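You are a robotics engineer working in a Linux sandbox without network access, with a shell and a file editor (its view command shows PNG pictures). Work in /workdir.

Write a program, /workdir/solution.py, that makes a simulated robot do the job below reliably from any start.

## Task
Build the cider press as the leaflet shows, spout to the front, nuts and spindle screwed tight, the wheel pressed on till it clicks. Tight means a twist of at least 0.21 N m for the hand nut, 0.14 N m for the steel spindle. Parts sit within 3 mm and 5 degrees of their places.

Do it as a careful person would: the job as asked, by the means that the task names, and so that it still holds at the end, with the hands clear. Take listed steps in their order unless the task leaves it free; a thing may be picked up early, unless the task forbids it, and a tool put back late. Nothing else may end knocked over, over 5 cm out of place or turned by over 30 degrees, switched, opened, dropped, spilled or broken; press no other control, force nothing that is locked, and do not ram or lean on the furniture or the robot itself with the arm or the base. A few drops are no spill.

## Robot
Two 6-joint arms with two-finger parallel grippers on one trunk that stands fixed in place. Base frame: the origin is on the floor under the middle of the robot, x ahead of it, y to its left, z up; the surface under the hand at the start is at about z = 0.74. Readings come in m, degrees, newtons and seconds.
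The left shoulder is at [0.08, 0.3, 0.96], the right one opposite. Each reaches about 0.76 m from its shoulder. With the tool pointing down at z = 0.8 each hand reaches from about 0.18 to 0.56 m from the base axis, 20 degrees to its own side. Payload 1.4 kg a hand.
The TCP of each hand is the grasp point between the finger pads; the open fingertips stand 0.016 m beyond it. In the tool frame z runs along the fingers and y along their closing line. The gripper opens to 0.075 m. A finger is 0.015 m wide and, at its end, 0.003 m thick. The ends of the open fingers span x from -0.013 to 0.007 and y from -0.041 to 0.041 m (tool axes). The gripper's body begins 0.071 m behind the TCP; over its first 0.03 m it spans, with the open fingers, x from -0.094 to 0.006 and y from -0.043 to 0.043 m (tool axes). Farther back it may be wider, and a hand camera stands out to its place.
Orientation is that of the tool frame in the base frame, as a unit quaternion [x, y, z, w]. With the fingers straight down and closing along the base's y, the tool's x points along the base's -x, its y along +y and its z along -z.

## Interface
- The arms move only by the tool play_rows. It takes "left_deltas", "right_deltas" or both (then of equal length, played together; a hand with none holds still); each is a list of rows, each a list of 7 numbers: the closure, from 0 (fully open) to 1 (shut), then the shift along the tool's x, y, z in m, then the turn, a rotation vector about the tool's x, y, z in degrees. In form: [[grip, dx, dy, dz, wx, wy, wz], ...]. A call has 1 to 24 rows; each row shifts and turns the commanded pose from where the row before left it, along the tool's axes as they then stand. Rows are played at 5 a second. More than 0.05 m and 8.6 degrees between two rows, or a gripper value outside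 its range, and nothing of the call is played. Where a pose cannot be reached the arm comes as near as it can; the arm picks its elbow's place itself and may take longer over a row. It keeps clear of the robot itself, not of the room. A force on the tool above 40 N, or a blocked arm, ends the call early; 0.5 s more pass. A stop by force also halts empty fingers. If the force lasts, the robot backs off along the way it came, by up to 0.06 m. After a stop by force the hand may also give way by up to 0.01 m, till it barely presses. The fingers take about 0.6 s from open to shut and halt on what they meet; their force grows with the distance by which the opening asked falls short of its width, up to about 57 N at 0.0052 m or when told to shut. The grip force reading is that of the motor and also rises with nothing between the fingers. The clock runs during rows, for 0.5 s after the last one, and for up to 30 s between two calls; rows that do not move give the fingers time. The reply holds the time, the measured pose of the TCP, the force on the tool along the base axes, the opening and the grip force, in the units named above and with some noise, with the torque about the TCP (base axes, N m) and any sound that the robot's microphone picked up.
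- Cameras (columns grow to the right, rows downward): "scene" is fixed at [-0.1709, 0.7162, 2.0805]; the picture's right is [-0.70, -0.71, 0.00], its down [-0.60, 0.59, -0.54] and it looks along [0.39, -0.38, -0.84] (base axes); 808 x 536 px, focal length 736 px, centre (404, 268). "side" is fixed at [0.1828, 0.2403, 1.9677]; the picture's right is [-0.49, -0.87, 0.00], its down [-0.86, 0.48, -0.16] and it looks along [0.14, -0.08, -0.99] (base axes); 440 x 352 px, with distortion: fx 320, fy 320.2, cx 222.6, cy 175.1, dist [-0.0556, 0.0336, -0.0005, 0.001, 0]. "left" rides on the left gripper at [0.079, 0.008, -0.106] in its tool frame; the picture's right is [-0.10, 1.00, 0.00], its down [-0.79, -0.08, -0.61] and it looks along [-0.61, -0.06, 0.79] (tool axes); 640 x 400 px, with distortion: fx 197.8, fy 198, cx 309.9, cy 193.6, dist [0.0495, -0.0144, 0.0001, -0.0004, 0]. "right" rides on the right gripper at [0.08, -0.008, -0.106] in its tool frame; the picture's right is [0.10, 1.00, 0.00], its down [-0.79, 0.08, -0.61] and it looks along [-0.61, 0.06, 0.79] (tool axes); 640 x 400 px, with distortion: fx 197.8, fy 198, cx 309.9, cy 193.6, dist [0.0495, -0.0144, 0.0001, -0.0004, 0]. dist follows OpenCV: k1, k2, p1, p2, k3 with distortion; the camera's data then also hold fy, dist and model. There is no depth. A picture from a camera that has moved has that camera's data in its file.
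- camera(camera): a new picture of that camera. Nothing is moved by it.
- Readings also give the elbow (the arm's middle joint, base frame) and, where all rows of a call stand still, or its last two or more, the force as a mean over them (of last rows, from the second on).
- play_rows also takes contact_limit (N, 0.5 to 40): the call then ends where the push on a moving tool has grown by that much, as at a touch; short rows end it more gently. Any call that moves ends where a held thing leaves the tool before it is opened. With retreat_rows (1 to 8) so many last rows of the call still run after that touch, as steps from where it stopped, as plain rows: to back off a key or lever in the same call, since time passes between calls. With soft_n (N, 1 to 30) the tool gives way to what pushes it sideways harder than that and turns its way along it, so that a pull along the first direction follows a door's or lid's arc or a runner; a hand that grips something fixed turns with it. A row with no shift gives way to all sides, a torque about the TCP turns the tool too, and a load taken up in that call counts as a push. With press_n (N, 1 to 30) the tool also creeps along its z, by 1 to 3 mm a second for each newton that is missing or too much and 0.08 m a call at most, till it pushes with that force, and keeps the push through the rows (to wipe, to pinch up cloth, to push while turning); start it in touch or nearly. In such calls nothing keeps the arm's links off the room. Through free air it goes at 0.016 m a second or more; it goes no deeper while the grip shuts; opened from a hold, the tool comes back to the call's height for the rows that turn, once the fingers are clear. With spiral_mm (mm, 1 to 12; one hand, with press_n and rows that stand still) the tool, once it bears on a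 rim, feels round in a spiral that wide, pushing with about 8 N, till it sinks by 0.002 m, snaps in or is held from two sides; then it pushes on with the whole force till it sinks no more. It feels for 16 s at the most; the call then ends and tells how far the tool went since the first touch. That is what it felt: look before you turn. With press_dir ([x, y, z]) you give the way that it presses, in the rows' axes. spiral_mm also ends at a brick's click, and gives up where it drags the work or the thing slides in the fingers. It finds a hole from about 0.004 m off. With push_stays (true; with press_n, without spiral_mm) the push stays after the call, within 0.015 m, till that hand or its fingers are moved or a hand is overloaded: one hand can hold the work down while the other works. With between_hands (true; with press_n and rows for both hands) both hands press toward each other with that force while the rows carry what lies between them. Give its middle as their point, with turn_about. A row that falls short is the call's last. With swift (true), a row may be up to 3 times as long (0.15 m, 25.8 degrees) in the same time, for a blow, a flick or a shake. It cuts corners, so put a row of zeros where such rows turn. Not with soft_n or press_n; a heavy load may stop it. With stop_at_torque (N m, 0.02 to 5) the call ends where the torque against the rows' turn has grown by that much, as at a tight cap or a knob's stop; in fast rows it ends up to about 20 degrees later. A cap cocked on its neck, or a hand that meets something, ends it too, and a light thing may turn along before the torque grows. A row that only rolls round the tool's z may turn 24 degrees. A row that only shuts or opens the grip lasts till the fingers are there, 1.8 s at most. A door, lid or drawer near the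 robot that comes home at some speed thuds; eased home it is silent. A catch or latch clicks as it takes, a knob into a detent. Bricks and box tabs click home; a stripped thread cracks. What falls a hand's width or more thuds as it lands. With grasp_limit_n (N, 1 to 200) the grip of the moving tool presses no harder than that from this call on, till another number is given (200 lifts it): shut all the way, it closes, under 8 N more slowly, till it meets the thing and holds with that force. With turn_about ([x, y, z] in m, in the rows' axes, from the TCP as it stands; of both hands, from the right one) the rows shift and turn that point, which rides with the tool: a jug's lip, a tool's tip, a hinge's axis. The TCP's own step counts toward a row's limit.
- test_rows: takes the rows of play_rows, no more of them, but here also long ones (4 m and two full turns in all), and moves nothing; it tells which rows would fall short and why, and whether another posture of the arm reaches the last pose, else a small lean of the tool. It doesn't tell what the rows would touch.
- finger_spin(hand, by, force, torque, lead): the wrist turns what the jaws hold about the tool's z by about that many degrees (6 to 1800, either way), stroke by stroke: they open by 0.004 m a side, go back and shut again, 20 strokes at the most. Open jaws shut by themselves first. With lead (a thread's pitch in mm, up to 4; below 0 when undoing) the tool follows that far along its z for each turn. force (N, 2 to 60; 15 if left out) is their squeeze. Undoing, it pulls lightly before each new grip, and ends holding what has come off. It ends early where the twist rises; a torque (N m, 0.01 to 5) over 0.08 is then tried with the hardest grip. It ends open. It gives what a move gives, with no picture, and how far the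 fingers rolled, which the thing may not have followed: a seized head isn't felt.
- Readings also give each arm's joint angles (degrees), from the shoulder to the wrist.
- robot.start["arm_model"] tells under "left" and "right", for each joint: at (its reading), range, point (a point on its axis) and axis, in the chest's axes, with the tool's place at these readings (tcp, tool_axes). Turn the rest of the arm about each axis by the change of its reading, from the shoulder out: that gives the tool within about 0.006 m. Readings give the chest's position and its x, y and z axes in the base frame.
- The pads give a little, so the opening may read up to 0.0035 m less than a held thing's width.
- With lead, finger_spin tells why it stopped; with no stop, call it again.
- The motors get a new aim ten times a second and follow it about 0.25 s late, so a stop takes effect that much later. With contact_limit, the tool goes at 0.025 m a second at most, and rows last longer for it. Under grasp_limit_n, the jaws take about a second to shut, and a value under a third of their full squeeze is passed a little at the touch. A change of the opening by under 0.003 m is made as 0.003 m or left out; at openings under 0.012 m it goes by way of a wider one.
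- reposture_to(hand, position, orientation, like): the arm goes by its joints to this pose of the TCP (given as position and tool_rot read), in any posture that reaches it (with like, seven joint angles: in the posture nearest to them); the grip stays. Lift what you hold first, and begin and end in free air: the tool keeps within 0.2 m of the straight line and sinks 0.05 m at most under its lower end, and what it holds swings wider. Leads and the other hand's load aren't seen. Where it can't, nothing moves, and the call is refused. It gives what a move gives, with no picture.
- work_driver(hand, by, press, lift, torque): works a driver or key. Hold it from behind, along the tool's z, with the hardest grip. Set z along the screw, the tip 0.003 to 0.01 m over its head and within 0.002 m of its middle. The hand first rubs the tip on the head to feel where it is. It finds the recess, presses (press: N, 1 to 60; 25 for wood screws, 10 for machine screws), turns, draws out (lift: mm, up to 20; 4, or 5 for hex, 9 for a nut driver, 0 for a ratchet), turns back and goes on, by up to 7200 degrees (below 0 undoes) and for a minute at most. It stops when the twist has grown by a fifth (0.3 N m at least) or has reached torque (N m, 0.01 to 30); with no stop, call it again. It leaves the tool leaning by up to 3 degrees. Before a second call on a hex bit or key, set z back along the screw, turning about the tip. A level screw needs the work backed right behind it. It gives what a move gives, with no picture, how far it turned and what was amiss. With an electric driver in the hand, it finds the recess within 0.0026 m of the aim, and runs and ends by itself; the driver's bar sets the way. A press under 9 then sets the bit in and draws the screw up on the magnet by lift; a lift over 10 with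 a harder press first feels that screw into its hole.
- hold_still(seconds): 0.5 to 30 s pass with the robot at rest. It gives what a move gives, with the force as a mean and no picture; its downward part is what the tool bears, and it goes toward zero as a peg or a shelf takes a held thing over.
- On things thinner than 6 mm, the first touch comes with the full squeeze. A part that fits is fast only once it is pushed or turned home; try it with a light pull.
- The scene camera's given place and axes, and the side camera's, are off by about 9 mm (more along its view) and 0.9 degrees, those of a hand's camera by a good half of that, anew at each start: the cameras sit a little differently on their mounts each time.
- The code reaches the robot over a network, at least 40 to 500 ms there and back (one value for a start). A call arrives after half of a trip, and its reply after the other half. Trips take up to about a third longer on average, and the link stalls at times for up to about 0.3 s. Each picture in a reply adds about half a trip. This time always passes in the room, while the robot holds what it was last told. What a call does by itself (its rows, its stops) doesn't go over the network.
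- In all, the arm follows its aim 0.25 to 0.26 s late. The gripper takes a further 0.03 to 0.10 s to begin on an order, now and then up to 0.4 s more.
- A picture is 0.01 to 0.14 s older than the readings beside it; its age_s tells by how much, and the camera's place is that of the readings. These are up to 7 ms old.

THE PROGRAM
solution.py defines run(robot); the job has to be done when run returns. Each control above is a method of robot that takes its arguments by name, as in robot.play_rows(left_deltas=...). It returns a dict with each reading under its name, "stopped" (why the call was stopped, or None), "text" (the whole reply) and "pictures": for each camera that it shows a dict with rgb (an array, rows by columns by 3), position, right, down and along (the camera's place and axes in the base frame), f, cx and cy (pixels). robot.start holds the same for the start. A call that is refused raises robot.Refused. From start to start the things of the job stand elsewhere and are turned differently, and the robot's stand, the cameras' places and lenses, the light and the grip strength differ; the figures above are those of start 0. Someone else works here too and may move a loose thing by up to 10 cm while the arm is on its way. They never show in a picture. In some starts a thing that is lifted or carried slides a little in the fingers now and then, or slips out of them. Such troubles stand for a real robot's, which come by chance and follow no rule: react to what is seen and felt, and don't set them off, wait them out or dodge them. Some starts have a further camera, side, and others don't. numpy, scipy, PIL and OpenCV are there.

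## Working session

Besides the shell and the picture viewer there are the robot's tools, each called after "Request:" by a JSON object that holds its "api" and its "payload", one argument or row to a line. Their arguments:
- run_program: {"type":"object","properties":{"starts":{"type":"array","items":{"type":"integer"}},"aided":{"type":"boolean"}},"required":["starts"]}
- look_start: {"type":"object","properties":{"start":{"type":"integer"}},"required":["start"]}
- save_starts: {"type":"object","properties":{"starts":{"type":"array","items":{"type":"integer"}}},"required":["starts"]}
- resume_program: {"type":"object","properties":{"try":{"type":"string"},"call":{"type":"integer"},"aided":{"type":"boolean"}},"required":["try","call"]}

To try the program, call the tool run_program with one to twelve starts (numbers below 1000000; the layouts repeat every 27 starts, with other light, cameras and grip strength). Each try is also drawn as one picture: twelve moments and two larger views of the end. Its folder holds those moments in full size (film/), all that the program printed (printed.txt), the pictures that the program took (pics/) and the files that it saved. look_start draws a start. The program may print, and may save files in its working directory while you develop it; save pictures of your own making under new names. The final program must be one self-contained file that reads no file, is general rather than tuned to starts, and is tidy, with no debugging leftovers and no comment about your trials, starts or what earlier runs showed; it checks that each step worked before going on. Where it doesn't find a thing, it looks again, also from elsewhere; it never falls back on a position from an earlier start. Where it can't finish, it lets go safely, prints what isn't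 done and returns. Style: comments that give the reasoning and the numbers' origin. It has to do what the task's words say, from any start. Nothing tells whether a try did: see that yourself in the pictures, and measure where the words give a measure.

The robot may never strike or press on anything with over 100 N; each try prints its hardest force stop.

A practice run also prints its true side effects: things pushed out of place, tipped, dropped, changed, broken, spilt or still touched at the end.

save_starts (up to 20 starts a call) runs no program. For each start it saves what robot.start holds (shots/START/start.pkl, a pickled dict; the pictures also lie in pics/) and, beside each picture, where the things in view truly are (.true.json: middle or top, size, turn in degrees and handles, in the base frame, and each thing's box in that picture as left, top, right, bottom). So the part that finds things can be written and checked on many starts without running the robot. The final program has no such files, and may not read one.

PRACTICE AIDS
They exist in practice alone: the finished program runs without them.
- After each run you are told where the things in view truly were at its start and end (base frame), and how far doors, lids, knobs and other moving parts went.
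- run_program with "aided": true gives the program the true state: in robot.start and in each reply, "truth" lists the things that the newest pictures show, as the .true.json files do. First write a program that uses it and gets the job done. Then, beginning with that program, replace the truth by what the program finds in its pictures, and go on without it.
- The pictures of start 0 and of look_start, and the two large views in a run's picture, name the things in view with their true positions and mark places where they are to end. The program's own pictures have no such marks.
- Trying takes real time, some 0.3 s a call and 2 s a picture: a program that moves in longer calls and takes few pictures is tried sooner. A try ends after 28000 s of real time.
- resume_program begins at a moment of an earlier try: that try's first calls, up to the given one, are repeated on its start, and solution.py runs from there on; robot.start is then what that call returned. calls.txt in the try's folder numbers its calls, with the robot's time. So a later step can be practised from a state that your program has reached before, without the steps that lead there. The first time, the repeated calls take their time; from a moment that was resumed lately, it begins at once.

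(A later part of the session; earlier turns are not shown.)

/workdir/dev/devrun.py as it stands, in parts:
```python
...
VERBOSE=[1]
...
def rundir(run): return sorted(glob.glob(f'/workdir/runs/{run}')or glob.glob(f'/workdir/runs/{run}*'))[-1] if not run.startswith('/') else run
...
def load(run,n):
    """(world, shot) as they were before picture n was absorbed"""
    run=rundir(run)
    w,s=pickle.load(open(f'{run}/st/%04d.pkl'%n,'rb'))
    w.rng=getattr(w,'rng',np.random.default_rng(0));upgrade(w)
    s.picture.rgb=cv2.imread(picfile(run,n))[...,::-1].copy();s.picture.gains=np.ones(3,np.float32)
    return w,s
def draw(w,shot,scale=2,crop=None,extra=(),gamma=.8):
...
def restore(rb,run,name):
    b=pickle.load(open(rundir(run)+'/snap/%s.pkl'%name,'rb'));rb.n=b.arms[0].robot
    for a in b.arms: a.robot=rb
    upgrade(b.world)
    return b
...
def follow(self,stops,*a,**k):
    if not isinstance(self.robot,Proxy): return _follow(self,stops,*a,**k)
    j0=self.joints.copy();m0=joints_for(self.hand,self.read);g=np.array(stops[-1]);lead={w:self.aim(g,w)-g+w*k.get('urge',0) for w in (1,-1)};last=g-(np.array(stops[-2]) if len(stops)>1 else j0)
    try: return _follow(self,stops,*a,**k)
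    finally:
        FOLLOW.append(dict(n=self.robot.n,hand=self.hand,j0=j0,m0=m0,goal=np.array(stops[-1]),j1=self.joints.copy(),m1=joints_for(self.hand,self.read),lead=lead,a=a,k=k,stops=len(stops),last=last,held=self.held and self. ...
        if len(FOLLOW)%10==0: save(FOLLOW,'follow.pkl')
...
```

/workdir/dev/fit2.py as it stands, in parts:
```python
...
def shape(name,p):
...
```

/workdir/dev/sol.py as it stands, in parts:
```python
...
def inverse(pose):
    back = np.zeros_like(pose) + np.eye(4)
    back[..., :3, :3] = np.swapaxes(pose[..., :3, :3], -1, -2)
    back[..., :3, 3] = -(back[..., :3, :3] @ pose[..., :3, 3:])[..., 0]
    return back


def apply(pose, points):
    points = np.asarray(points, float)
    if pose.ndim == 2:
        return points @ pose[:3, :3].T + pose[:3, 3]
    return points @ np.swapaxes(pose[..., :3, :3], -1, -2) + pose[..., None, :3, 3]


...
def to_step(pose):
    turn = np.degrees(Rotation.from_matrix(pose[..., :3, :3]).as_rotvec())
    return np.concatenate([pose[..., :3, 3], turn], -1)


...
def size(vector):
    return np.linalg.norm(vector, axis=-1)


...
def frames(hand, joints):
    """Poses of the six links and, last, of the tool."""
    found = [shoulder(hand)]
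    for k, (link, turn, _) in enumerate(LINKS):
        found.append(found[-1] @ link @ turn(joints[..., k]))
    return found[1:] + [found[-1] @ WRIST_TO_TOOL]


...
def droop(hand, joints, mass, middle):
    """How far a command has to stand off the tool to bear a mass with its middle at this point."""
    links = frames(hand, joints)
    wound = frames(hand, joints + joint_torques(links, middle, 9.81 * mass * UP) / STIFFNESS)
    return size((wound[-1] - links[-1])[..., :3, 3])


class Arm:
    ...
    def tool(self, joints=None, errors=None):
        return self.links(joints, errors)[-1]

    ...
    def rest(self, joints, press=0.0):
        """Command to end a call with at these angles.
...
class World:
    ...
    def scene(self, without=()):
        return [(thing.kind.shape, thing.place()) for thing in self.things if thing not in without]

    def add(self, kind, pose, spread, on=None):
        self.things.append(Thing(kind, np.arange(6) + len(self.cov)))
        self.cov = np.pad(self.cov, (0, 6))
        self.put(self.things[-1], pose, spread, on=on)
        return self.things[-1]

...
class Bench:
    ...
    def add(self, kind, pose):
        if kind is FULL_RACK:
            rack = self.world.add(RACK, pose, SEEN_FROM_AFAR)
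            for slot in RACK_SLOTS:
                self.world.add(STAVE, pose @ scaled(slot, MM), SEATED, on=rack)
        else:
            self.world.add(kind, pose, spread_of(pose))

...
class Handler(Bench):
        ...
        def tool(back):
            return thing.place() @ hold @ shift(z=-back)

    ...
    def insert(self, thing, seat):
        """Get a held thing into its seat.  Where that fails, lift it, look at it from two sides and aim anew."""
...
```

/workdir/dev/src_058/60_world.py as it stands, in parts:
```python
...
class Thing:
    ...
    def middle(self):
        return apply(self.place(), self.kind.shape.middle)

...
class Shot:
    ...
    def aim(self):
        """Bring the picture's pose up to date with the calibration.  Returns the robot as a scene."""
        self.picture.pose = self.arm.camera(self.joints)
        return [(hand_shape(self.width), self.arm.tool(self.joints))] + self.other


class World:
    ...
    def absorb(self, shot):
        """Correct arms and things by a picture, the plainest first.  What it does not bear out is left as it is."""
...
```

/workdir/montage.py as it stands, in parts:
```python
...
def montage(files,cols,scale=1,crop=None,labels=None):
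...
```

```bash
cd /workdir/dev; sed -n 140,219p src/65_search.py; sed -n 60,125p devrun.py; python - <<'E'
import glob,json,numpy as np
seen=set()
for f in sorted(glob.glob('/workdir/shots/*/pics/*scene.true.json')+glob.glob('/workdir/shots/*/*scene.true.json')):
    s=int(f.split('/')[3]); 
    if s%27 in seen: continue
    seen.add(s%27); T=json.load(open(f)); T=T if isinstance(T,list) else T.get('things',T)
    g=lambda n:[t for t in T if n in t['name']]
    c=lambda t:np.round(np.array(t.get('centre',t.get('middle',t.get('top'))))*1e3).astype(int).tolist()
    print(s%27,*[ (n,[c(t) for t in g(n)]) for n in ('spindle','cup','leaflet','base')])
print([t['name'] for t in T])
E
grep -h "^survey" ../runs/058_start4{35,47}/log.txt; grep -n "spindle" src/30_parts.py -i
```

```text
        cov, error, borne, points = carry @ carry.T, 25 * FIT_ERROR, 0, 20
        shots = [shot for shot in self.shots
                 if shot.picture.inside(shot.picture.pixels(apply(inverse(shot.picture.pose), middle)))]
        shots = sorted(shots, key=lambda shot: size(shot.picture.pose[:3, 3] - middle))[:6]
        for k, shot in enumerate(2 * shots):
            match = Match(shot.picture, [(kind.shape, pose)] + known + shot.aim(), 0, 1.5 * cov + error, rng)
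            if match.share > 0.35:
                gain = match.gain(cov, np.eye(6), error)
                pose, cov = pose @ from_step(gain @ match.pull), cov - gain @ match.firm @ cov
            if k >= len(shots):
                borne, points = borne + match.share * match.points, points + match.points
        sunk = gaps_to(apply(pose, kind.shape.cloud), known, 0.001).min() < -0.005
        # The fit may also have slid onto a like thing that is known already.
        twice = any(shape is kind.shape and size((other - pose)[:3] @ (*shape.middle, 1)) < 0.008 for shape, other in known)
        return borne / points * (not sunk and not twice), pose

    def likely(self, kind, rests, known, rng):
        """Where a kind of thing may lie: pairs of share and pose, the best first.  The chart alone is easily misled."""
        guesses, least = [], 4 if len(rests) > 1 else 1
        for pose in itertools.islice(self.ranking(kind, rests, known), 20 if kind is SPINDLE else 8):
            guesses.append(self.try_out(kind, pose, known, rng))
            if len(guesses) >= least and max(share for share, _ in guesses) > 0.75:
                break
        guesses.sort(key=lambda guess: -guess[0])
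        if kind is SPINDLE:
            # The table's edge can only be in front of all other things.
            front = min(apply(pose, shape.corners)[:, 0].min() for shape, pose in known)
            guesses += [self.try_out(kind, overhanging(pose), known, rng) for _, pose in guesses[:5] if pose[0, 3] < front]
        return sorted(guesses, key=lambda guess: -guess[0])

    def votes(self, stuff, known, points):
        """For each point, how many pictures show a stuff there that the known things lack, less those that deny it."""
        votes, around = np.zeros(len(points)), np.ones((3, 3))
        for shot in self.shots:
            picture, scene, grid = shot.picture, known + shot.aim(), shot.picture.grid(3)
            depth, behind = (found.reshape(grid.shape[:2]) for found in
                             first_hits(picture.pose, picture.rays(grid.reshape(-1, 2)), scene)[:2])
            # In front of the same stuff a picture can only deny it, and steel may just mirror it.
            most = cv2.erode(np.select([np.isin(behind, (stuff, HIDDEN)), behind == STEEL], [0.0, 0.5], 1.0), around)
            vote = np.minimum(2 * picture.sample(grid, picture.likeness(stuff)) - 1, most)
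            seen = apply(inverse(picture.pose), points)
            pixels = picture.pixels(seen)
            column, row = np.clip(pixels // 3, 0, np.array(depth.shape[::-1]) - 1).astype(int).T
            votes += vote[row, column] * picture.inside(pixels) * (size(seen) < cv2.erode(depth, around)[row, column])
        votes[votes > -2] -= 3 * (gaps_to(points[votes > -2], known, 0.001) < -0.001)
        return np.clip(votes, -2, 4)

    def heaped(self, kind, known, place, rng):
        """Share and pose of a thing that has fallen onto or against others near a place, and may lie in any way.

        Random poses are first drawn toward the room that has the most votes, then fitted to the edges.
        """
        low, step, centring = np.r_[place[:2] - 0.17, TABLE_Z], 0.004, shift(*-kind.shape.middle)
        cells = low + step * np.moveaxis(np.indices((85, 85, 50)), 0, -1)
        votes = self.votes(kind.shape.stuff[0], known, cells.reshape(-1, 3))

        def scores(poses):
            points = (apply(poses @ centring, kind.shape.cloud) - low) / step
            return map_coordinates(votes.reshape(cells.shape[:3]), np.moveaxis(points, -1, 0), order=1, cval=-2).mean(-1)

        def jolts(width, count):
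            return from_step(rng.normal(0, width * np.array(ROLLING), (count, 6)))

        def fitted(pose):
            # Grain and gaps in wood can pass for edges, but true finds have hardly any votes against them.
            share, pose = self.try_out(kind, pose @ centring, known, rng)
            return share + min(scores(pose @ inverse(centring)) + 0.1, 0), pose @ inverse(centring)

        odds = np.maximum(votes, 0.001) ** 3
        poses = pose_of(Rotation.random(4000, rng), rng.choice(cells.reshape(-1, 3), 4000, p=odds / odds.sum())) @ jolts(4, 4000)
        poses = poses[np.argsort(-scores(poses))[:40]]
        for width in np.geomspace(1.6, 0.15, 25):
            tries = np.concatenate([poses[:, None], poses[:, None] @ jolts(width, 40)], 1)
            poses = tries[np.arange(len(poses)), scores(tries).argmax(1)]
        guesses = [fitted(pose) for pose in poses[np.argsort(-scores(poses))[:20]]]
        for jolt in jolts(0.6, 60):
            guesses.sort(key=lambda guess: -guess[0])
            guesses.append(fitted(guesses[rng.integers(3)][1] @ jolt))
        share, pose = max(guesses, key=lambda guess: guess[0])
        return share, pose @ centring
    """(world, shot) as they were before picture n was absorbed"""
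    run=rundir(run)
    w,s=pickle.load(open(f'{run}/st/%04d.pkl'%n,'rb'))
    w.rng=getattr(w,'rng',np.random.default_rng(0));upgrade(w)
    s.picture.rgb=cv2.imread(picfile(run,n))[...,::-1].copy();s.picture.gains=np.ones(3,np.float32)
    return w,s
def draw(w,shot,scale=2,crop=None,extra=(),gamma=.8):
    pic=shot.picture;scene=w.scene()+list(extra);n=len(scene);scene+=shot.aim()
    rgb=pic.rgb*pic.gains;im=np.clip((rgb[...,::-1]/np.percentile(rgb,90))**gamma*220,0,255).astype(np.uint8);im=cv2.resize(im,None,fx=scale,fy=scale,interpolation=cv2.INTER_CUBIC)
    for k in range(n+1):
        e=Edges(pic,scene,k)
        for (u,v),su in zip((e.pixels+.5)*scale-.5,e.sure):
            cv2.circle(im,(int(round(u*8)),int(round(v*8))),5,(0,255,0) if su else (255,255,0),-1,cv2.LINE_AA,3)
    if crop is not None: im=im[int(crop[1]*scale):int(crop[3]*scale),int(crop[0]*scale):int(crop[2]*scale)]
    return im
def show(run,ns,scale=1.5,crop=(60,0,580,260),cols=2,fit=True,out='/workdir/tmp/a.png'):
    from montage import montage
    ims=[]
    for n in ns:
        w,s=load(run,n)
        if fit: w.absorb(s)
        ims.append(draw(w,s,scale,crop))
    cv2.imwrite(out,montage(ims,cols,labels=ns))
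import json
def offline_shot(f,arm,other=None):
    d=json.load(open(f[:-4]+'.json'));d['rgb']=cv2.imread(f)[...,::-1]
    s=Shot.__new__(Shot);s.arm=arm;s.picture=Picture(d);s.joints=joints_for(arm.hand,s.picture.pose@inverse(arm.mount));s.width=75;s.other=[] if other is None else other.outline()
    return s
# ---- snapshots for resume_program, and traces
GRIPS={id(g):(k.name,i) for k in KINDS.values() for i,g in enumerate(k.grips)}
def grip_named(k,i): return KINDS[k].grips[min(i,len(KINDS[k].grips)-1)]
copyreg.pickle(Grip,lambda g:(grip_named,GRIPS[id(g)]))
def snap(b,name):
    rb=b.arms[0].robot;strip(b.arms);os.makedirs('snap',exist_ok=True);save(b,'snap/%s.pkl'%name);print('== snap',name,'call',rb.n,'t',rb.t)
def restore(rb,run,name):
    b=pickle.load(open(rundir(run)+'/snap/%s.pkl'%name,'rb'));rb.n=b.arms[0].robot
    for a in b.arms: a.robot=rb
    upgrade(b.world)
    return b
def upgrade(w):
    for a in w.arms:
        if a.drag.shape[1]==4: a.drag,a.drag_cov=USUAL_DRAG.copy(),DRAG_SPREAD[:,:,None]**2*np.eye(6)
    if len(w.arms[0].errors)==30:
        for a in w.arms:
            a.errors=np.r_[a.errors,np.zeros(6)];w.slots[a]=np.r_[w.slots[a],w.play_slots[a]]
            m=joints_for(a.hand,a.read);a.joints=m-PLAY*np.tanh((a.command-m)/.12)
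def mm(step): return '[%s | %s]'%(' '.join('%.1f'%v for v in step[:3]*1e3),' '.join('%.1f'%v for v in step[3:]))
def force(arm):
    r=arm.reply;return np.array(r.get(arm.hand+'_mean force',r[arm.hand+'_force']))
def rel(thing,seat): return to_step(inverse(shift(*seat.pose()[:3,3]))@thing.place()@inverse(moved(seat.pose(),-seat.pose()[:3,3])))
def tell(tag,thing,seat,arm=None):
    arm=arm or thing.holder;print('   ',tag,arm.robot.n,mm(rel(thing,seat)) if seat else '','F',force(arm).round(1),'w%.1f'%(arm.width*1e3),'m%d/%d'%(thing.match*100,thing.points) if thing else '',arm.reply.get('heard',''),arm.reply.get('stopped') or '',flush=True)
def truth(b,name):
    rb=b.arms[0].robot;return [(np.round(np.array(t['centre'])*1e3).astype(int).tolist(),t.get('yaw')) for t in (rb.last or {}).get('truth',[]) if name in t['name']] or [None]
FOLLOW=[]
_follow=Arm.follow
def follow(self,stops,*a,**k):
    if not isinstance(self.robot,Proxy): return _follow(self,stops,*a,**k)
    j0=self.joints.copy();m0=joints_for(self.hand,self.read);g=np.array(stops[-1]);lead={w:self.aim(g,w)-g+w*k.get('urge',0) for w in (1,-1)};last=g-(np.array(stops[-2]) if len(stops)>1 else j0)
    try: return _follow(self,stops,*a,**k)
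    finally:
        FOLLOW.append(dict(n=self.robot.n,hand=self.hand,j0=j0,m0=m0,goal=np.array(stops[-1]),j1=self.joints.copy(),m1=joints_for(self.hand,self.read),lead=lead,a=a,k=k,stops=len(stops),last=last,held=self.held and self.held.kind.name,F=force(self)))
        if len(FOLLOW)%10==0: save(FOLLOW,'follow.pkl')
Arm.follow=follow
Bench.report=lambda b,tag,th,seat,arm=None:tell(tag,th,seat,arm)
if not hasattr(sys.modules['__main__'],'Refused'): sys.modules['__main__'].Refused=type('Refused',(Exception,),{})
0 ('spindle', [[298, -366, 751]]) ('cup', []) ('leaflet', []) ('base', [])
1 ('spindle', [[426, -430, 751]]) ('cup', []) ('leaflet', []) ('base', [])
10 ('spindle', [[484, -571, 751]]) ('cup', []) ('leaflet', []) ('base', [])
11 ('spindle', [[311, -452, 749]]) ('cup', []) ('leaflet', []) ('base', [])
12 ('spindle', [[402, -355, 751]]) ('cup', []) ('leaflet', []) ('base', [])
13 ('spindle', [[540, -176, 751]]) ('cup', []) ('leaflet', []) ('base', [])
14 ('spindle', [[416, -359, 751]]) ('cup', []) ('leaflet', []) ('base', [])
15 ('spindle', [[438, -104, 766]]) ('cup', []) ('leaflet', []) ('base', [])
16 ('spindle', [[349, -388, 746]]) ('cup', []) ('leaflet', []) ('base', [])
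17 ('spindle', [[402, -435, 751]]) ('cup', []) ('leaflet', []) ('base', [])
18 ('spindle', [[482, -435, 751]]) ('cup', []) ('leaflet', []) ('base', [])
19 ('spindle', [[342, -512, 751]]) ('cup', []) ('leaflet', []) ('base', [])
2 ('spindle', [[392, -368, 751]]) ('cup', []) ('leaflet', []) ('base', [])
20 ('spindle', [[485, -424, 751]]) ('cup', []) ('leaflet', []) ('base', [])
21 ('spindle', [[538, -476, 751]]) ('cup', []) ('leaflet', []) ('base', [])
22 ('spindle', [[411, -426, 751]]) ('cup', []) ('leaflet', []) ('base', [])
23 ('spindle', [[459, -572, 751]]) ('cup', []) ('leaflet', []) ('base', [])
24 ('spindle', [[448, -93, 751]]) ('cup', []) ('leaflet', []) ('base', [])
25 ('spindle', [[433, -342, 753]]) ('cup', []) ('leaflet', []) ('base', [])
26 ('spindle', [[276, -369, 751]]) ('cup', []) ('leaflet', []) ('base', [])
3 ('spindle', [[425, -405, 751]]) ('cup', []) ('leaflet', []) ('base', [])
4 ('spindle', [[508, -485, 751]]) ('cup', []) ('leaflet', []) ('base', [])
5 ('spindle', [[462, -541, 751]]) ('cup', []) ('leaflet', []) ('base', [])
6 ('spindle', [[521, -139, 751]]) ('cup', []) ('leaflet', []) ('base', [])
7 ('spindle', [[523, -412, 751]]) ('cup', []) ('leaflet', []) ('base', [])
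8 ('spindle', [[630, -290, 751]]) ('cup', []) ('leaflet', []) ('base', [])
9 ('spindle', [[435, -396, 751]]) ('cup', []) ('leaflet', []) ('base', [])
['juice pan', 'slotted ring', 'oak stave', 'oak stave', 'oak stave', 'oak stave', 'oak stave', 'oak stave', 'oak stave', 'oak stave', 'top hoop', 'wooden ram', 'cross beam', 'hand nut', 'hand nut', 'steel spindle']
survey base[489  59] rack[ 369 -224] beam[306  50] hoop[ 554 -169] ring[593 308] ram[ 567 -431] wheel[550 568] cup[ 358 -429] nut[331 231] nut[300 512] pan[381 379] spindle?[713 357]
survey base[492  54] rack[ 361 -274] beam[332  26] hoop[ 661 -190] ring[575 379] ram[ 601 -379] wheel[405 557] cup[ 360 -433] nut[333 209] nut[312 483] pan[384 375] spindle?[680 358]
116:SPINDLE = Kind("spindle", turned([(4.3, 0), (5.7, 1.5), (5.7, 50)], STEEL, sides=12) + solid(polygon(6, 13), 50, 64.5, STEEL)
```

```bash
cd /workdir/dev; cat > /workdir/tmp/q.py <<'E'
import sys; sys.path.insert(0,'/workdir/dev')
from devrun import *
VERBOSE[0]=0
from montage import montage
ims=[];lab=[]
for run,ns,crop in (('058_start428',(527,531,537,541),(100,0,520,280)),('058_start435',(1327,1331),(100,60,520,340))):
    st=[int(os.path.basename(f)[:4]) for f in sorted(glob.glob(rundir(run)+'/st/*.pkl'))]
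    for n in ns:
        n=min(st,key=lambda k:abs(k-n));w,s=load(run,n);w.absorb(s);ims.append(draw(w,s,1.8,crop));lab.append(n)
cv2.imwrite('/workdir/tmp/a.png',montage(ims,2,labels=lab))
class D: pass
for name in ('t1122','t1147','t1174'):
    b=restore(D(),'058_start434',name);a=b.arms[1];th=a.held
    links=frames(a.hand,a.joints)
    print(name,'joints',a.joints,'tcp',a.tool()[:3,3],'droop',droop(a.hand,a.joints,th.kind.mass,th.middle())*1e3,'aim off',size((frames(a.hand,a.aim(a.joints))[-1]-links[-1])[:3,3])*1e3,'rest off',size((frames(a.hand,a.rest(a.joints))[-1]-links[-1])[:3,3])*1e3,'cmd-j',a.command-a.joints,'rot',size(to_step(inverse(links[-1])@frames(a.hand,a.rest(a.joints))[-1])[3:]), 'middle',apply(th.pose,th.kind.shape.middle)*1e3)
F=pickle.load(open(rundir('058_start434')+'/follow.pkl','rb'))
for f in F:
    if 1110<f['n']<1160: print(f['n'],f['hand'],'goal-j1',f['goal']-f['j1'],'lead',f['lead'][1],f['F'])
E
python /workdir/tmp/q.py; sed -n 719,735p ../runs/058_start435/log.txt | cut -c1-150; grep -n "BEAM = " -A8 src/30_parts.py; grep -n "def absorb" -A62 src/60_world.py; grep -n "^SLIDE\|^GRIPPED" src/*.py
```

```text
t1122 joints [ 38.33  42.82 107.13 -64.49  26.71  89.28] tcp [0.57 0.05 0.96] droop 54.27046776279431 aim off 59.62278917814408 rest off 34.76273359322903 cmd-j [ 0.02 -0.55 -0.86 -4.97  0.68  1.19] rot 7.2766146225743515 middle [44.22  0.2  17.56]
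t1147 joints [ 38.61  27.26  99.84 -20.11  26.89  86.77] tcp [0.55 0.04 0.99] droop 52.72764059198522 aim off 60.40417001511228 rest off 35.408532051694095 cmd-j [-0.25 -0.68 -1.04 -5.87 -0.68  1.37] rot 7.055714001397946 middle [44.22  0.2  17.56]
t1174 joints [ 38.61  29.58 102.64 -32.22  27.41  88.15] tcp [0.56 0.04 0.99] droop 54.57937019157561 aim off 61.67226951060157 rest off 36.37319133999714 cmd-j [ 0.04 -0.53 -0.93 -5.08 -0.52  1.22] rot 7.29572816615247 middle [44.22  0.2  17.56]
1111 right goal-j1 [ 0.   -0.09 -0.01  0.02 -0.03  0.07] lead [0.81 1.1  0.88 0.86 0.98 1.03] [ 0.3  0.2 -0.5]
1115 left goal-j1 [-0.14  0.03 -0.36  0.17 -0.02 -0.01] lead [0.56 1.32 0.74 1.15 1.19 0.94] [-0.2 -0.5  0.4]
1118 left goal-j1 [-0.11 -0.03  0.02 -0.07 -0.12 -0.21] lead [0.53 1.2  0.66 1.25 0.94 0.92] [-0.3 -0.8 -1.8]
1122 right goal-j1 [ 0.37 -0.27  0.13 -1.7   0.3   0.52] lead [ 0.66 -0.02 -0.47 -4.82  0.92  3.09] [-0.6 -0.3 -2.3]
1127 right goal-j1 [ 0.15 -0.7  -0.57 -2.39 -0.05  0.27] lead [ 0.66  0.03 -0.56 -4.8   0.92  3.05] [-0.5 -0.3 -2.2]
1132 right goal-j1 [-0.12 -0.41 -0.61 -2.78  0.15  0.32] lead [ 0.66  0.02 -0.58 -4.81  0.92  3.05] [-0.7  1.  -2.3]
1137 right goal-j1 [-0.05 -0.45 -0.37 -2.91 -0.04  0.4 ] lead [ 0.66  0.01 -0.6  -4.8   0.94  3.05] [-0.4  0.1 -2.1]
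1142 right goal-j1 [ 0.23 -0.47 -0.4  -2.9   0.15  0.36] lead [ 0.66 -0.   -0.62 -4.76  0.95  3.03] [-0.5  0.  -2.4]
  #1292 l cam 0.6mm 0.09° (0.2s) bas98/179 spi0/19
  #1295 l cam 0.7mm 0.26° (0.2s) bas100/175 spi11/18
  #1298 l cam 0.9mm 0.25° (0.1s) bas100/26 spi0/81
  #1301 l cam 1.3mm 0.22° (0.1s) 
  #1304 l cam 1.2mm 0.37° (0.1s) 
  #1309 r cam 0.6mm 0.10° (0.2s) bas96/180 spi0/12
  #1312 r cam 0.5mm 0.20° (0.2s) bas93/150
  #1315 r cam 0.8mm 0.25° (0.2s) bas98/205
  #1318 r cam 0.9mm 0.26° (0.2s) bas86/92 sta11/9
  #1321 r cam 1.0mm 0.30° (0.2s) bas93/134
  #1324 r cam 0.8mm 0.39° (0.1s) 
  #1328 r cam 0.8mm 0.04° (0.1s) bas98/61
  #1331 r cam 1.2mm 0.18° (0.1s) 
    find spindle [ 0.41 -0.38  0.75] tilt 78 False False 1331  F [0.1 0.2 0.5] w75.0 m44/59  
  #1335 r cam 0.5mm 0.39° (0.2s) bas95/185
  #1339 r cam 1.7mm 0.14° (0.2s) bas92/66 spi17/98
    find spindle [ 0.4  -0.19  0.78] tilt 73 False False 1339  F [ 0.1  0.8 -1. ] w75.0 m17/98  
110:BEAM = Kind("beam", beam_solids(), 2, falls=[turn_x(90)], mass=0.39,
111-            grips=[Grip((x, 0, 12.5), ACROSS_Y, 32, cost=abs(x) / 50) for x in (0, -30, 30)]
112-            + [Grip((x, 0, 11), ACROSS_Z, 22, 5, cost=abs(x) / 50) for x in (-18, 18, -45, 45)])
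113-NUT = Kind("nut", rod(9.3, 0, 5.8, BLACK) + solid(polygon(8, 14.8), 5.8, 18.4, BLACK), 8,
114-           [Grip((0, 0, 13.5), ACROSS_X, 29.6, 8), Grip((0, 0, 2), ACROSS_X, 18.6, 8, cost=8, past=2.5, in_passing=True)],
115-           falls=[turn_y(90), turn_y(180)], mass=0.025)
116-SPINDLE = Kind("spindle", turned([(4.3, 0), (5.7, 1.5), (5.7, 50)], STEEL, sides=12) + solid(polygon(6, 13), 50, 64.5, STEEL)
117-               + rod(4.2, 64.5, 78.3, STEEL, sides=12), 6,
118-               [Grip((0, 0, 57), ACROSS_X, 26, 9), Grip((0, 0, 57), ACROSS_Y, 30, 6, cost=0.5)]
255:    def absorb(self, shot):
256-        """Correct arms and things by a picture, the plainest first.  What it does not bear out is left as it is."""
257-        arm, other = shot.arm, self.other(shot.arm)
258-        self._wander(arm, shot.joints)
259-        self._wander(other, other.joints)
260-        shot.picture.balance(self.scene() + shot.aim())
261-        ties = self._ties(shot)
262-        fingers = self._match(shot, len(self.things), ties[-1])
263-        if fingers.share > 0.6:
264-            self._correct(ties[-1], fingers, 9 * FIT_ERROR)
265-        sizes = [thing.kind.shape.radius / size(thing.middle() - shot.picture.pose[:3, 3]) for thing in self.things]
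266-        for index in sorted(range(len(sizes)), key=lambda k: -sizes[k] * self.things[k].least ** 6):
267-            thing = self.things[index]
268-            if sizes[index] < 0.05:
269-                thing.points = 0
270-                continue
271-            match = self._match(shot, index, ties[index])
272-            if match.points > (30 if thing.holder is None else 20) and match.share < 0.8:
273-                match = self._match_again(shot, index, ties[index], match)
274-            # Its own hand sees a stave edge on, often behind another whose edges fit half of its own.
275-            thing.points, thing.match = match.points, match.share - 0.2 * (thing.kind is STAVE and thing.holder is arm)
276-            if thing.confirmed():
277-                self._correct(ties[index], match, self._fit_error(shot, thing))
278-                thing.misses = 0
279-            elif match.points > 50 and match.share < 0.3:
280-                thing.misses += 1
281-        shot.aim()
282-
283-    def look(self, arm):
284-        shot = Shot(arm, self.other(arm))
285-        self.absorb(shot)
286-        return shot
src/60_world.py:15:GRIPPED = np.array([0.001, 0.0003, 0.001, 0.6, 2.5, 0.6])
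src/60_world.py:16:SLIDE = np.array([0.001, 0.0001, 0.001, 0.15, 2.5, 0.15])
```

View /workdir/tmp/a.png

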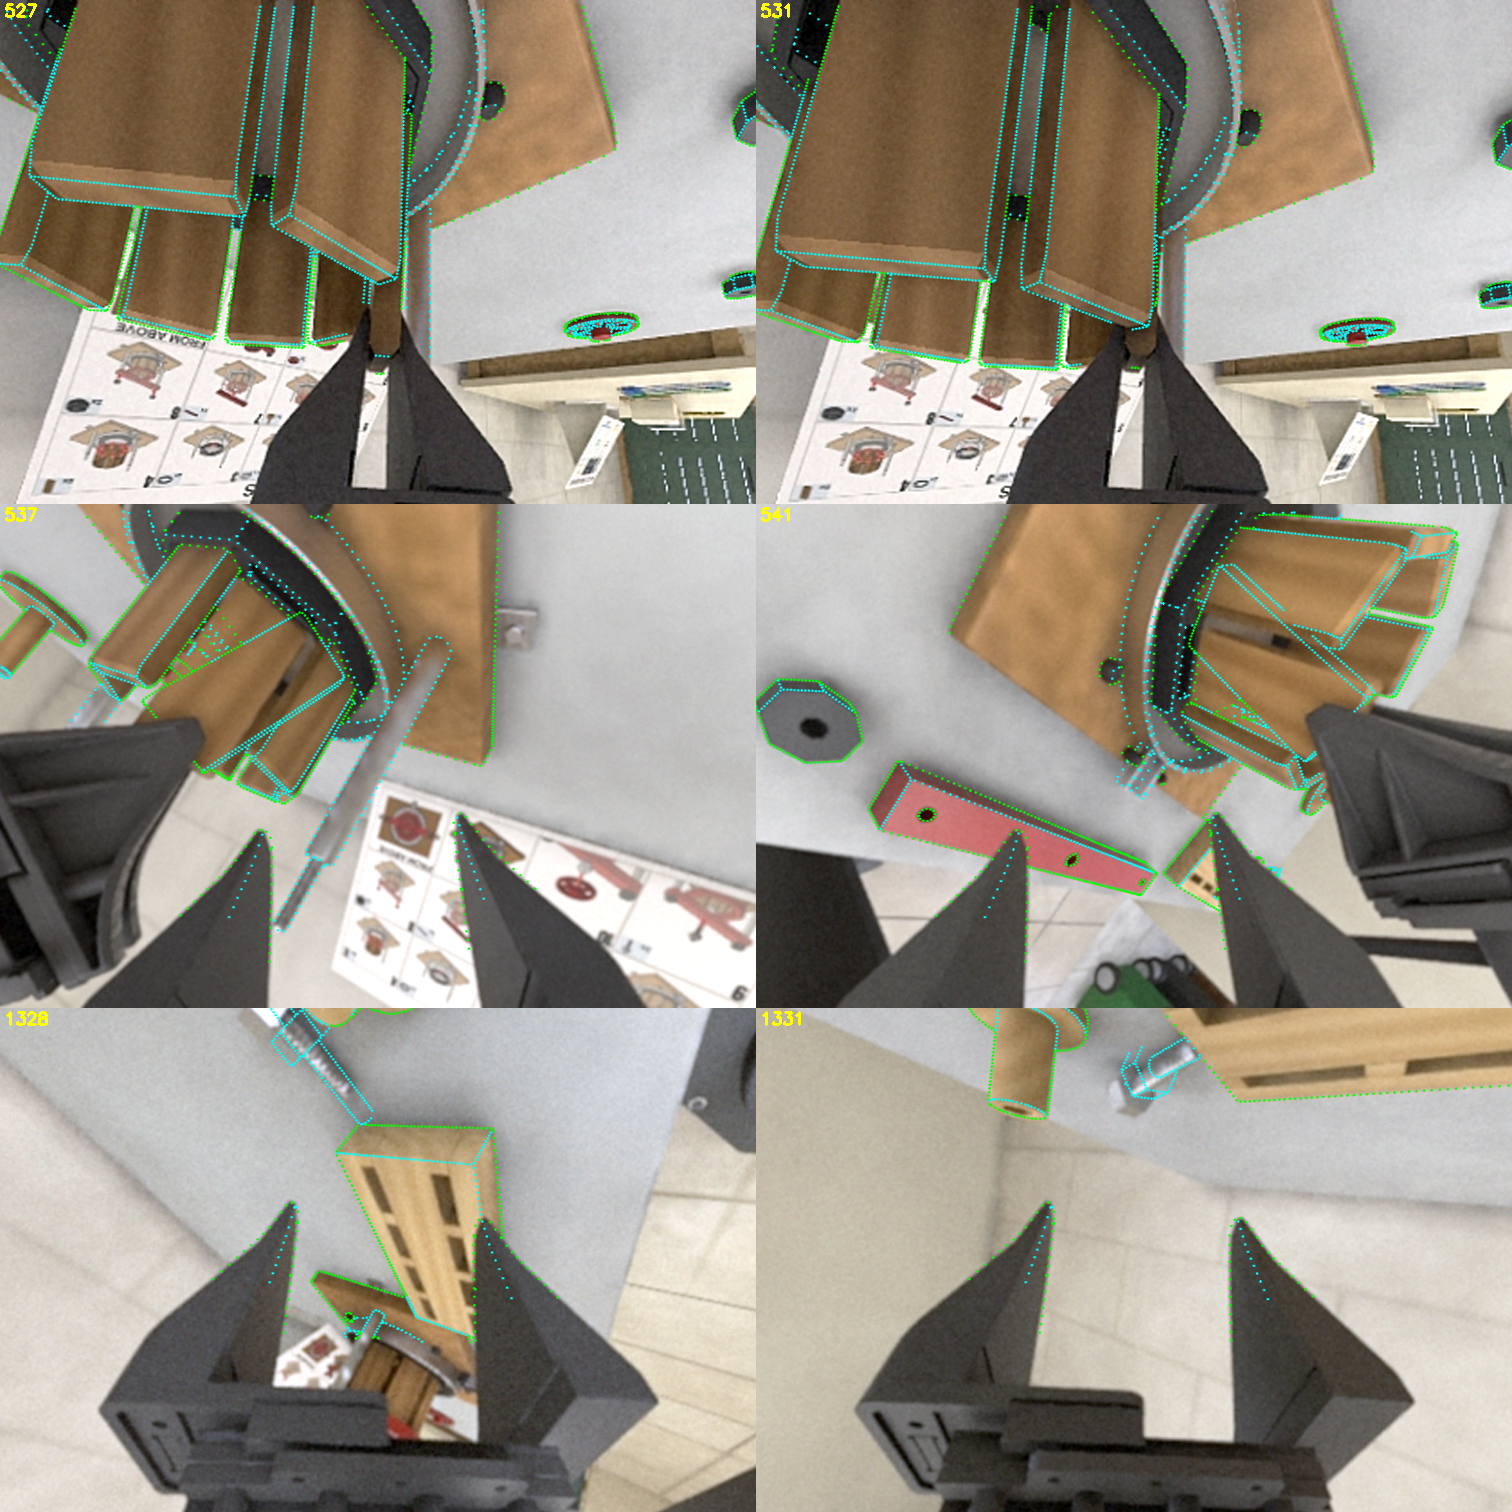

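```bash
cd /workdir/dev; sed -n 1,45p src/60_world.py; grep -n "def _match_again" -B14 -A34 src/60_world.py; cat > /workdir/tmp/q.py <<'E'
import sys,re; sys.path.insert(0,'/workdir/dev')
from devrun import *
for d in sorted(glob.glob('/workdir/runs/05[18]_*')+glob.glob('/workdir/runs/048_*')):
    L=open(d+'/log.txt').read().splitlines()
    ns=[int(re.match(r'\s+#(\d+)',l).group(1)) for l in L if re.match(r'\s+#\d+',l) and 'bea*' in l]
    takes=[l.split()[2]+l.split()[4] for l in L if 'take beam' in l]
    out=[]
    for n in ns[-4:-3]:
        try: w,s=pickle.load(open(d+'/st/%04d.pkl'%n,'rb'))
        except Exception as e: out.append(str(e)[:20]);continue
        for a in w.arms:
            if a.held: out.append('%.0f j4 %.0f'%(droop(a.hand,a.joints,a.held.kind.mass,a.held.middle())*1e3,a.joints[3]))
    print(d[-12:],takes[:4],out,sum('blocked' in l for l in L if l.startswith('While fitting the beam')))
E
python /workdir/tmp/q.py
```

```text
# --------------------------------------------------------------------------------------
# What is believed about arms and things: one Kalman filter, fed with the edges in pictures.
# --------------------------------------------------------------------------------------

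# How far a thing's pose may be off, as a step along and about upright axes through its middle.
SEEN_FROM_AFAR = (0.005, 0.005, 0.0001, 0.05, 0.05, 5)
ROLLING = (0.005, 0.005, 0.003, 8, 8, 8)
NUDGED = (0.002, 0.002, 0, 0, 0, 1.5)
SET_DOWN = (0.002, 0.002, 0.0001, 0.05, 0.05, 3)
CREEP = np.array([0.0004, 0.0004, 0, 0, 0, 0.2])
ASKEW = (0.002, 0.002, 0.003, 2, 2, 2)
SEATED = (0.0006, 0.0006, 0.0004, 0.5, 0.5, 0.8)
# The same in the tool's axes, once gripped and from one look to the next.  The pads keep a part square to
# the closing line, but it can slide and swing between them.
GRIPPED = np.array([0.001, 0.0003, 0.001, 0.6, 2.5, 0.6])
SLIDE = np.array([0.001, 0.0001, 0.001, 0.15, 2.5, 0.15])
# The same in its own axes for a stave that leans in a slot, and for the pan, whose turn only its spout tells.
LEANING = np.array([0.0003, 0.0003, 0, 3, 1, 0.5])
SPUN = np.array([0, 0, 0, 0, 0, 4])
# What a single picture gets wrong about any shape, however many edge points it has.
FIT_ERROR = np.diag(np.array([0.00015, 0.00015, 0.00015, 0.08, 0.08, 0.08]) ** 2)


def spread_of(pose):
    """How far off a thing may be that was found at this pose.  One that does not lie flat may lean in any way."""
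    return SEEN_FROM_AFAR if abs(pose[2, 2]) > 0.99 else ROLLING


class Thing:
    """A thing with its pose, which is given in the tool's axes while an arm holds it."""

    def __init__(self, kind, slot):
        self.kind, self.slot, self.pose, self.holder, self.on = kind, slot, None, None, None
        self.seated, self.lost, self.fallen = False, False, False
        # Its pose, and what it sat on, when it was last picked up.
        self.origin = None
        # How many points of its outline the last picture should show, and the share that it did show.
        self.points, self.match = 0, 0.0
        # In how many pictures running it should have been plain to see, and was not.
        self.misses = 0
        # The share that bears its pose out.  Steel on the grey table shows the fewest edges.
        self.least = 0.35 if kind.shape.stuff[0] == STEEL else 0.45

    def place(self):
        return self.pose if self.holder is None else self.holder.tool() @ self.pose
205-            pixels = picture.pixels(apply(view @ from_step(steps), points))
206-            shown = picture.sample(pixels, wood) * picture.inside(pixels) * signs
207-            score = shown.mean(1) - 0.004 * (steps @ np.linalg.inv(allowed) * steps).sum(1)
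208-            best = steps[np.argsort(-score)[:80]]
209-        if score.max() < 0.55:
210-            return False
211-        rough = 2 * np.cov(best.T) + np.diag(np.array([0.001, 0.001, 0.001, 0.3, 0.3, 0.3]) ** 2)
212-        self._change(self.cov @ tie.T @ np.linalg.solve(allowed + rough, best.mean(0)))
213-        return True
214-
215-    def _match(self, shot, index, tie, wider=1):
216-        allowed = wider ** 2 * (1.5 * tie @ self.cov @ tie.T + 4 * FIT_ERROR)
217-        return Match(shot.picture, self.scene() + shot.aim(), index, allowed, self.rng)
218-
219:    def _match_again(self, shot, index, tie, match):
220-        """Search wider where a poor match may have a plain cause, and keep what is found only if it is clearly better.
221-
222-        The base cannot move, so the arm has; a held part may have slid in the fingers; a stave may lean in its slot.
223-        """
224-        thing, before, loose = self.things[index], self.cov, self.slots[shot.arm][WANDER.start:]
225-        for wider in (3, 8) if thing.holder is not None else (3,) * (thing.kind in (BASE, STAVE)):
226-            self.cov = before.copy()
227-            if thing.holder is not None:
228-                self.loosen(thing, wider * SLIDE)
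229-            elif thing.kind is STAVE:
230-                self.loosen_about_foot(thing, LEANING)
231-            again = self._match(shot, index, tie, wider if thing.kind is BASE else 1)
232-            # A half hidden stave is easily mixed up with its neighbours, so each direction has to be borne out.
233-            plain = thing.holder is None or thing.kind is not STAVE or (again.share > 0.78 and again.support.min() > 0.55)
234-            if plain and again.points > 20 and again.share > max(match.share + 0.15, thing.least + 0.25):
235-                self.cov[loose, loose] += 4 * ERROR_SPREAD[WANDER.start:] ** 2 * (thing.kind is BASE)
236-                return again
237-        self.cov = before
238-        return match
239-
240-    def _fit_error(self, shot, thing):
241-        """What a picture gets wrong about a thing.
242-
243-        Only its size tells the distance of a thing that rides with the camera.  Blur makes that a few tenths of a
244-        millimetre wrong, and alike in every picture, so it counts as ten times that.
245-        """
246-        sight = np.r_[thing.kind.shape.middle - apply(inverse(thing.place()), shot.picture.pose[:3, 3]), 0, 0, 0]
247-        return FIT_ERROR + np.outer(sight, sight) * (0.003 / thing.kind.shape.radius) ** 2 * (thing.holder is shot.arm)
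248-
249-    def _correct(self, tie, match, error):
250-        gain = match.gain(self.cov, tie, error)
251-        self._change(gain @ match.pull)
252-        self.cov -= gain @ match.firm @ tie @ self.cov
253-        self.cov = (self.cov + self.cov.T) / 2
048_start378 ['left0'] ['19 j4 77'] 0
048_start380 [] [] 0
048_start381 ['left0'] ['19 j4 67'] 0
048_start383 ['left0', 'right6'] ['27 j4 -37'] 0
048_start384 ['right0', 'left6'] ['28 j4 -50'] 0
048_start387 ['right0', 'left6'] ['22 j4 -54'] 0
048_start389 ['left0', 'right6'] ['24 j4 -48'] 0
048_start391 ['right0', 'left6'] ['31 j4 -62'] 0
048_start393 ['left0', 'left0', 'right2'] ['28 j4 36'] 0
048_start398 ['right0', 'left5'] ['22 j4 -44'] 0
048_start402 ['left0'] ['20 j4 69'] 0
048_start404 ['left1'] ['20 j4 77'] 0
051_start406 [] [] 0
051_start409 ['left2', 'right6'] ['54 j4 -54'] 0
051_start412 ['left2'] ['20 j4 76'] 0
051_start413 ['right0', 'left5'] ['32 j4 -37'] 0
051_start415 ['right0', 'left6'] ['55 j4 -57'] 0
051_start417 ['left0', 'right6'] ['55 j4 -62'] 0
051_start419 ['right0', 'left5'] ['31 j4 -32'] 0
051_start421 ['right0', 'left5'] ['25 j4 -46'] 0
051_start422 ['left2'] ['21 j4 77'] 0
051_start423 ['right2', 'left6'] ['29 j4 -53'] 0
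051_start424 ['left0'] ['18 j4 71'] 0
051_start426 ['right2', 'left5'] ['28 j4 -55'] 0
058_start427 ['right0', 'left5'] ['29 j4 -44'] 0
058_start428 [] [] 0
058_start430 ['right0', 'left5'] ['29 j4 -54'] 0
058_start432 ['left0', 'left0', 'right2'] ['31 j4 42'] 0
058_start433 ['left0', 'left0', 'left0', 'right2'] ['34 j4 34'] 0
058_start434 ['left0', 'right6', 'right6'] ['19 j4 16'] 11
058_start435 ['left0'] ['19 j4 67'] 0
058_start437 ['left0', 'right5'] ['28 j4 -39'] 0
058_start441 ['right0', 'left6'] ['23 j4 -55'] 0
058_start445 ['right0', 'left6'] ['28 j4 -60'] 0
058_start447 ['left0', 'right5'] ['20 j4 -40'] 0
058_start450 ['right2', 'left5'] ['28 j4 -49'] 0
```

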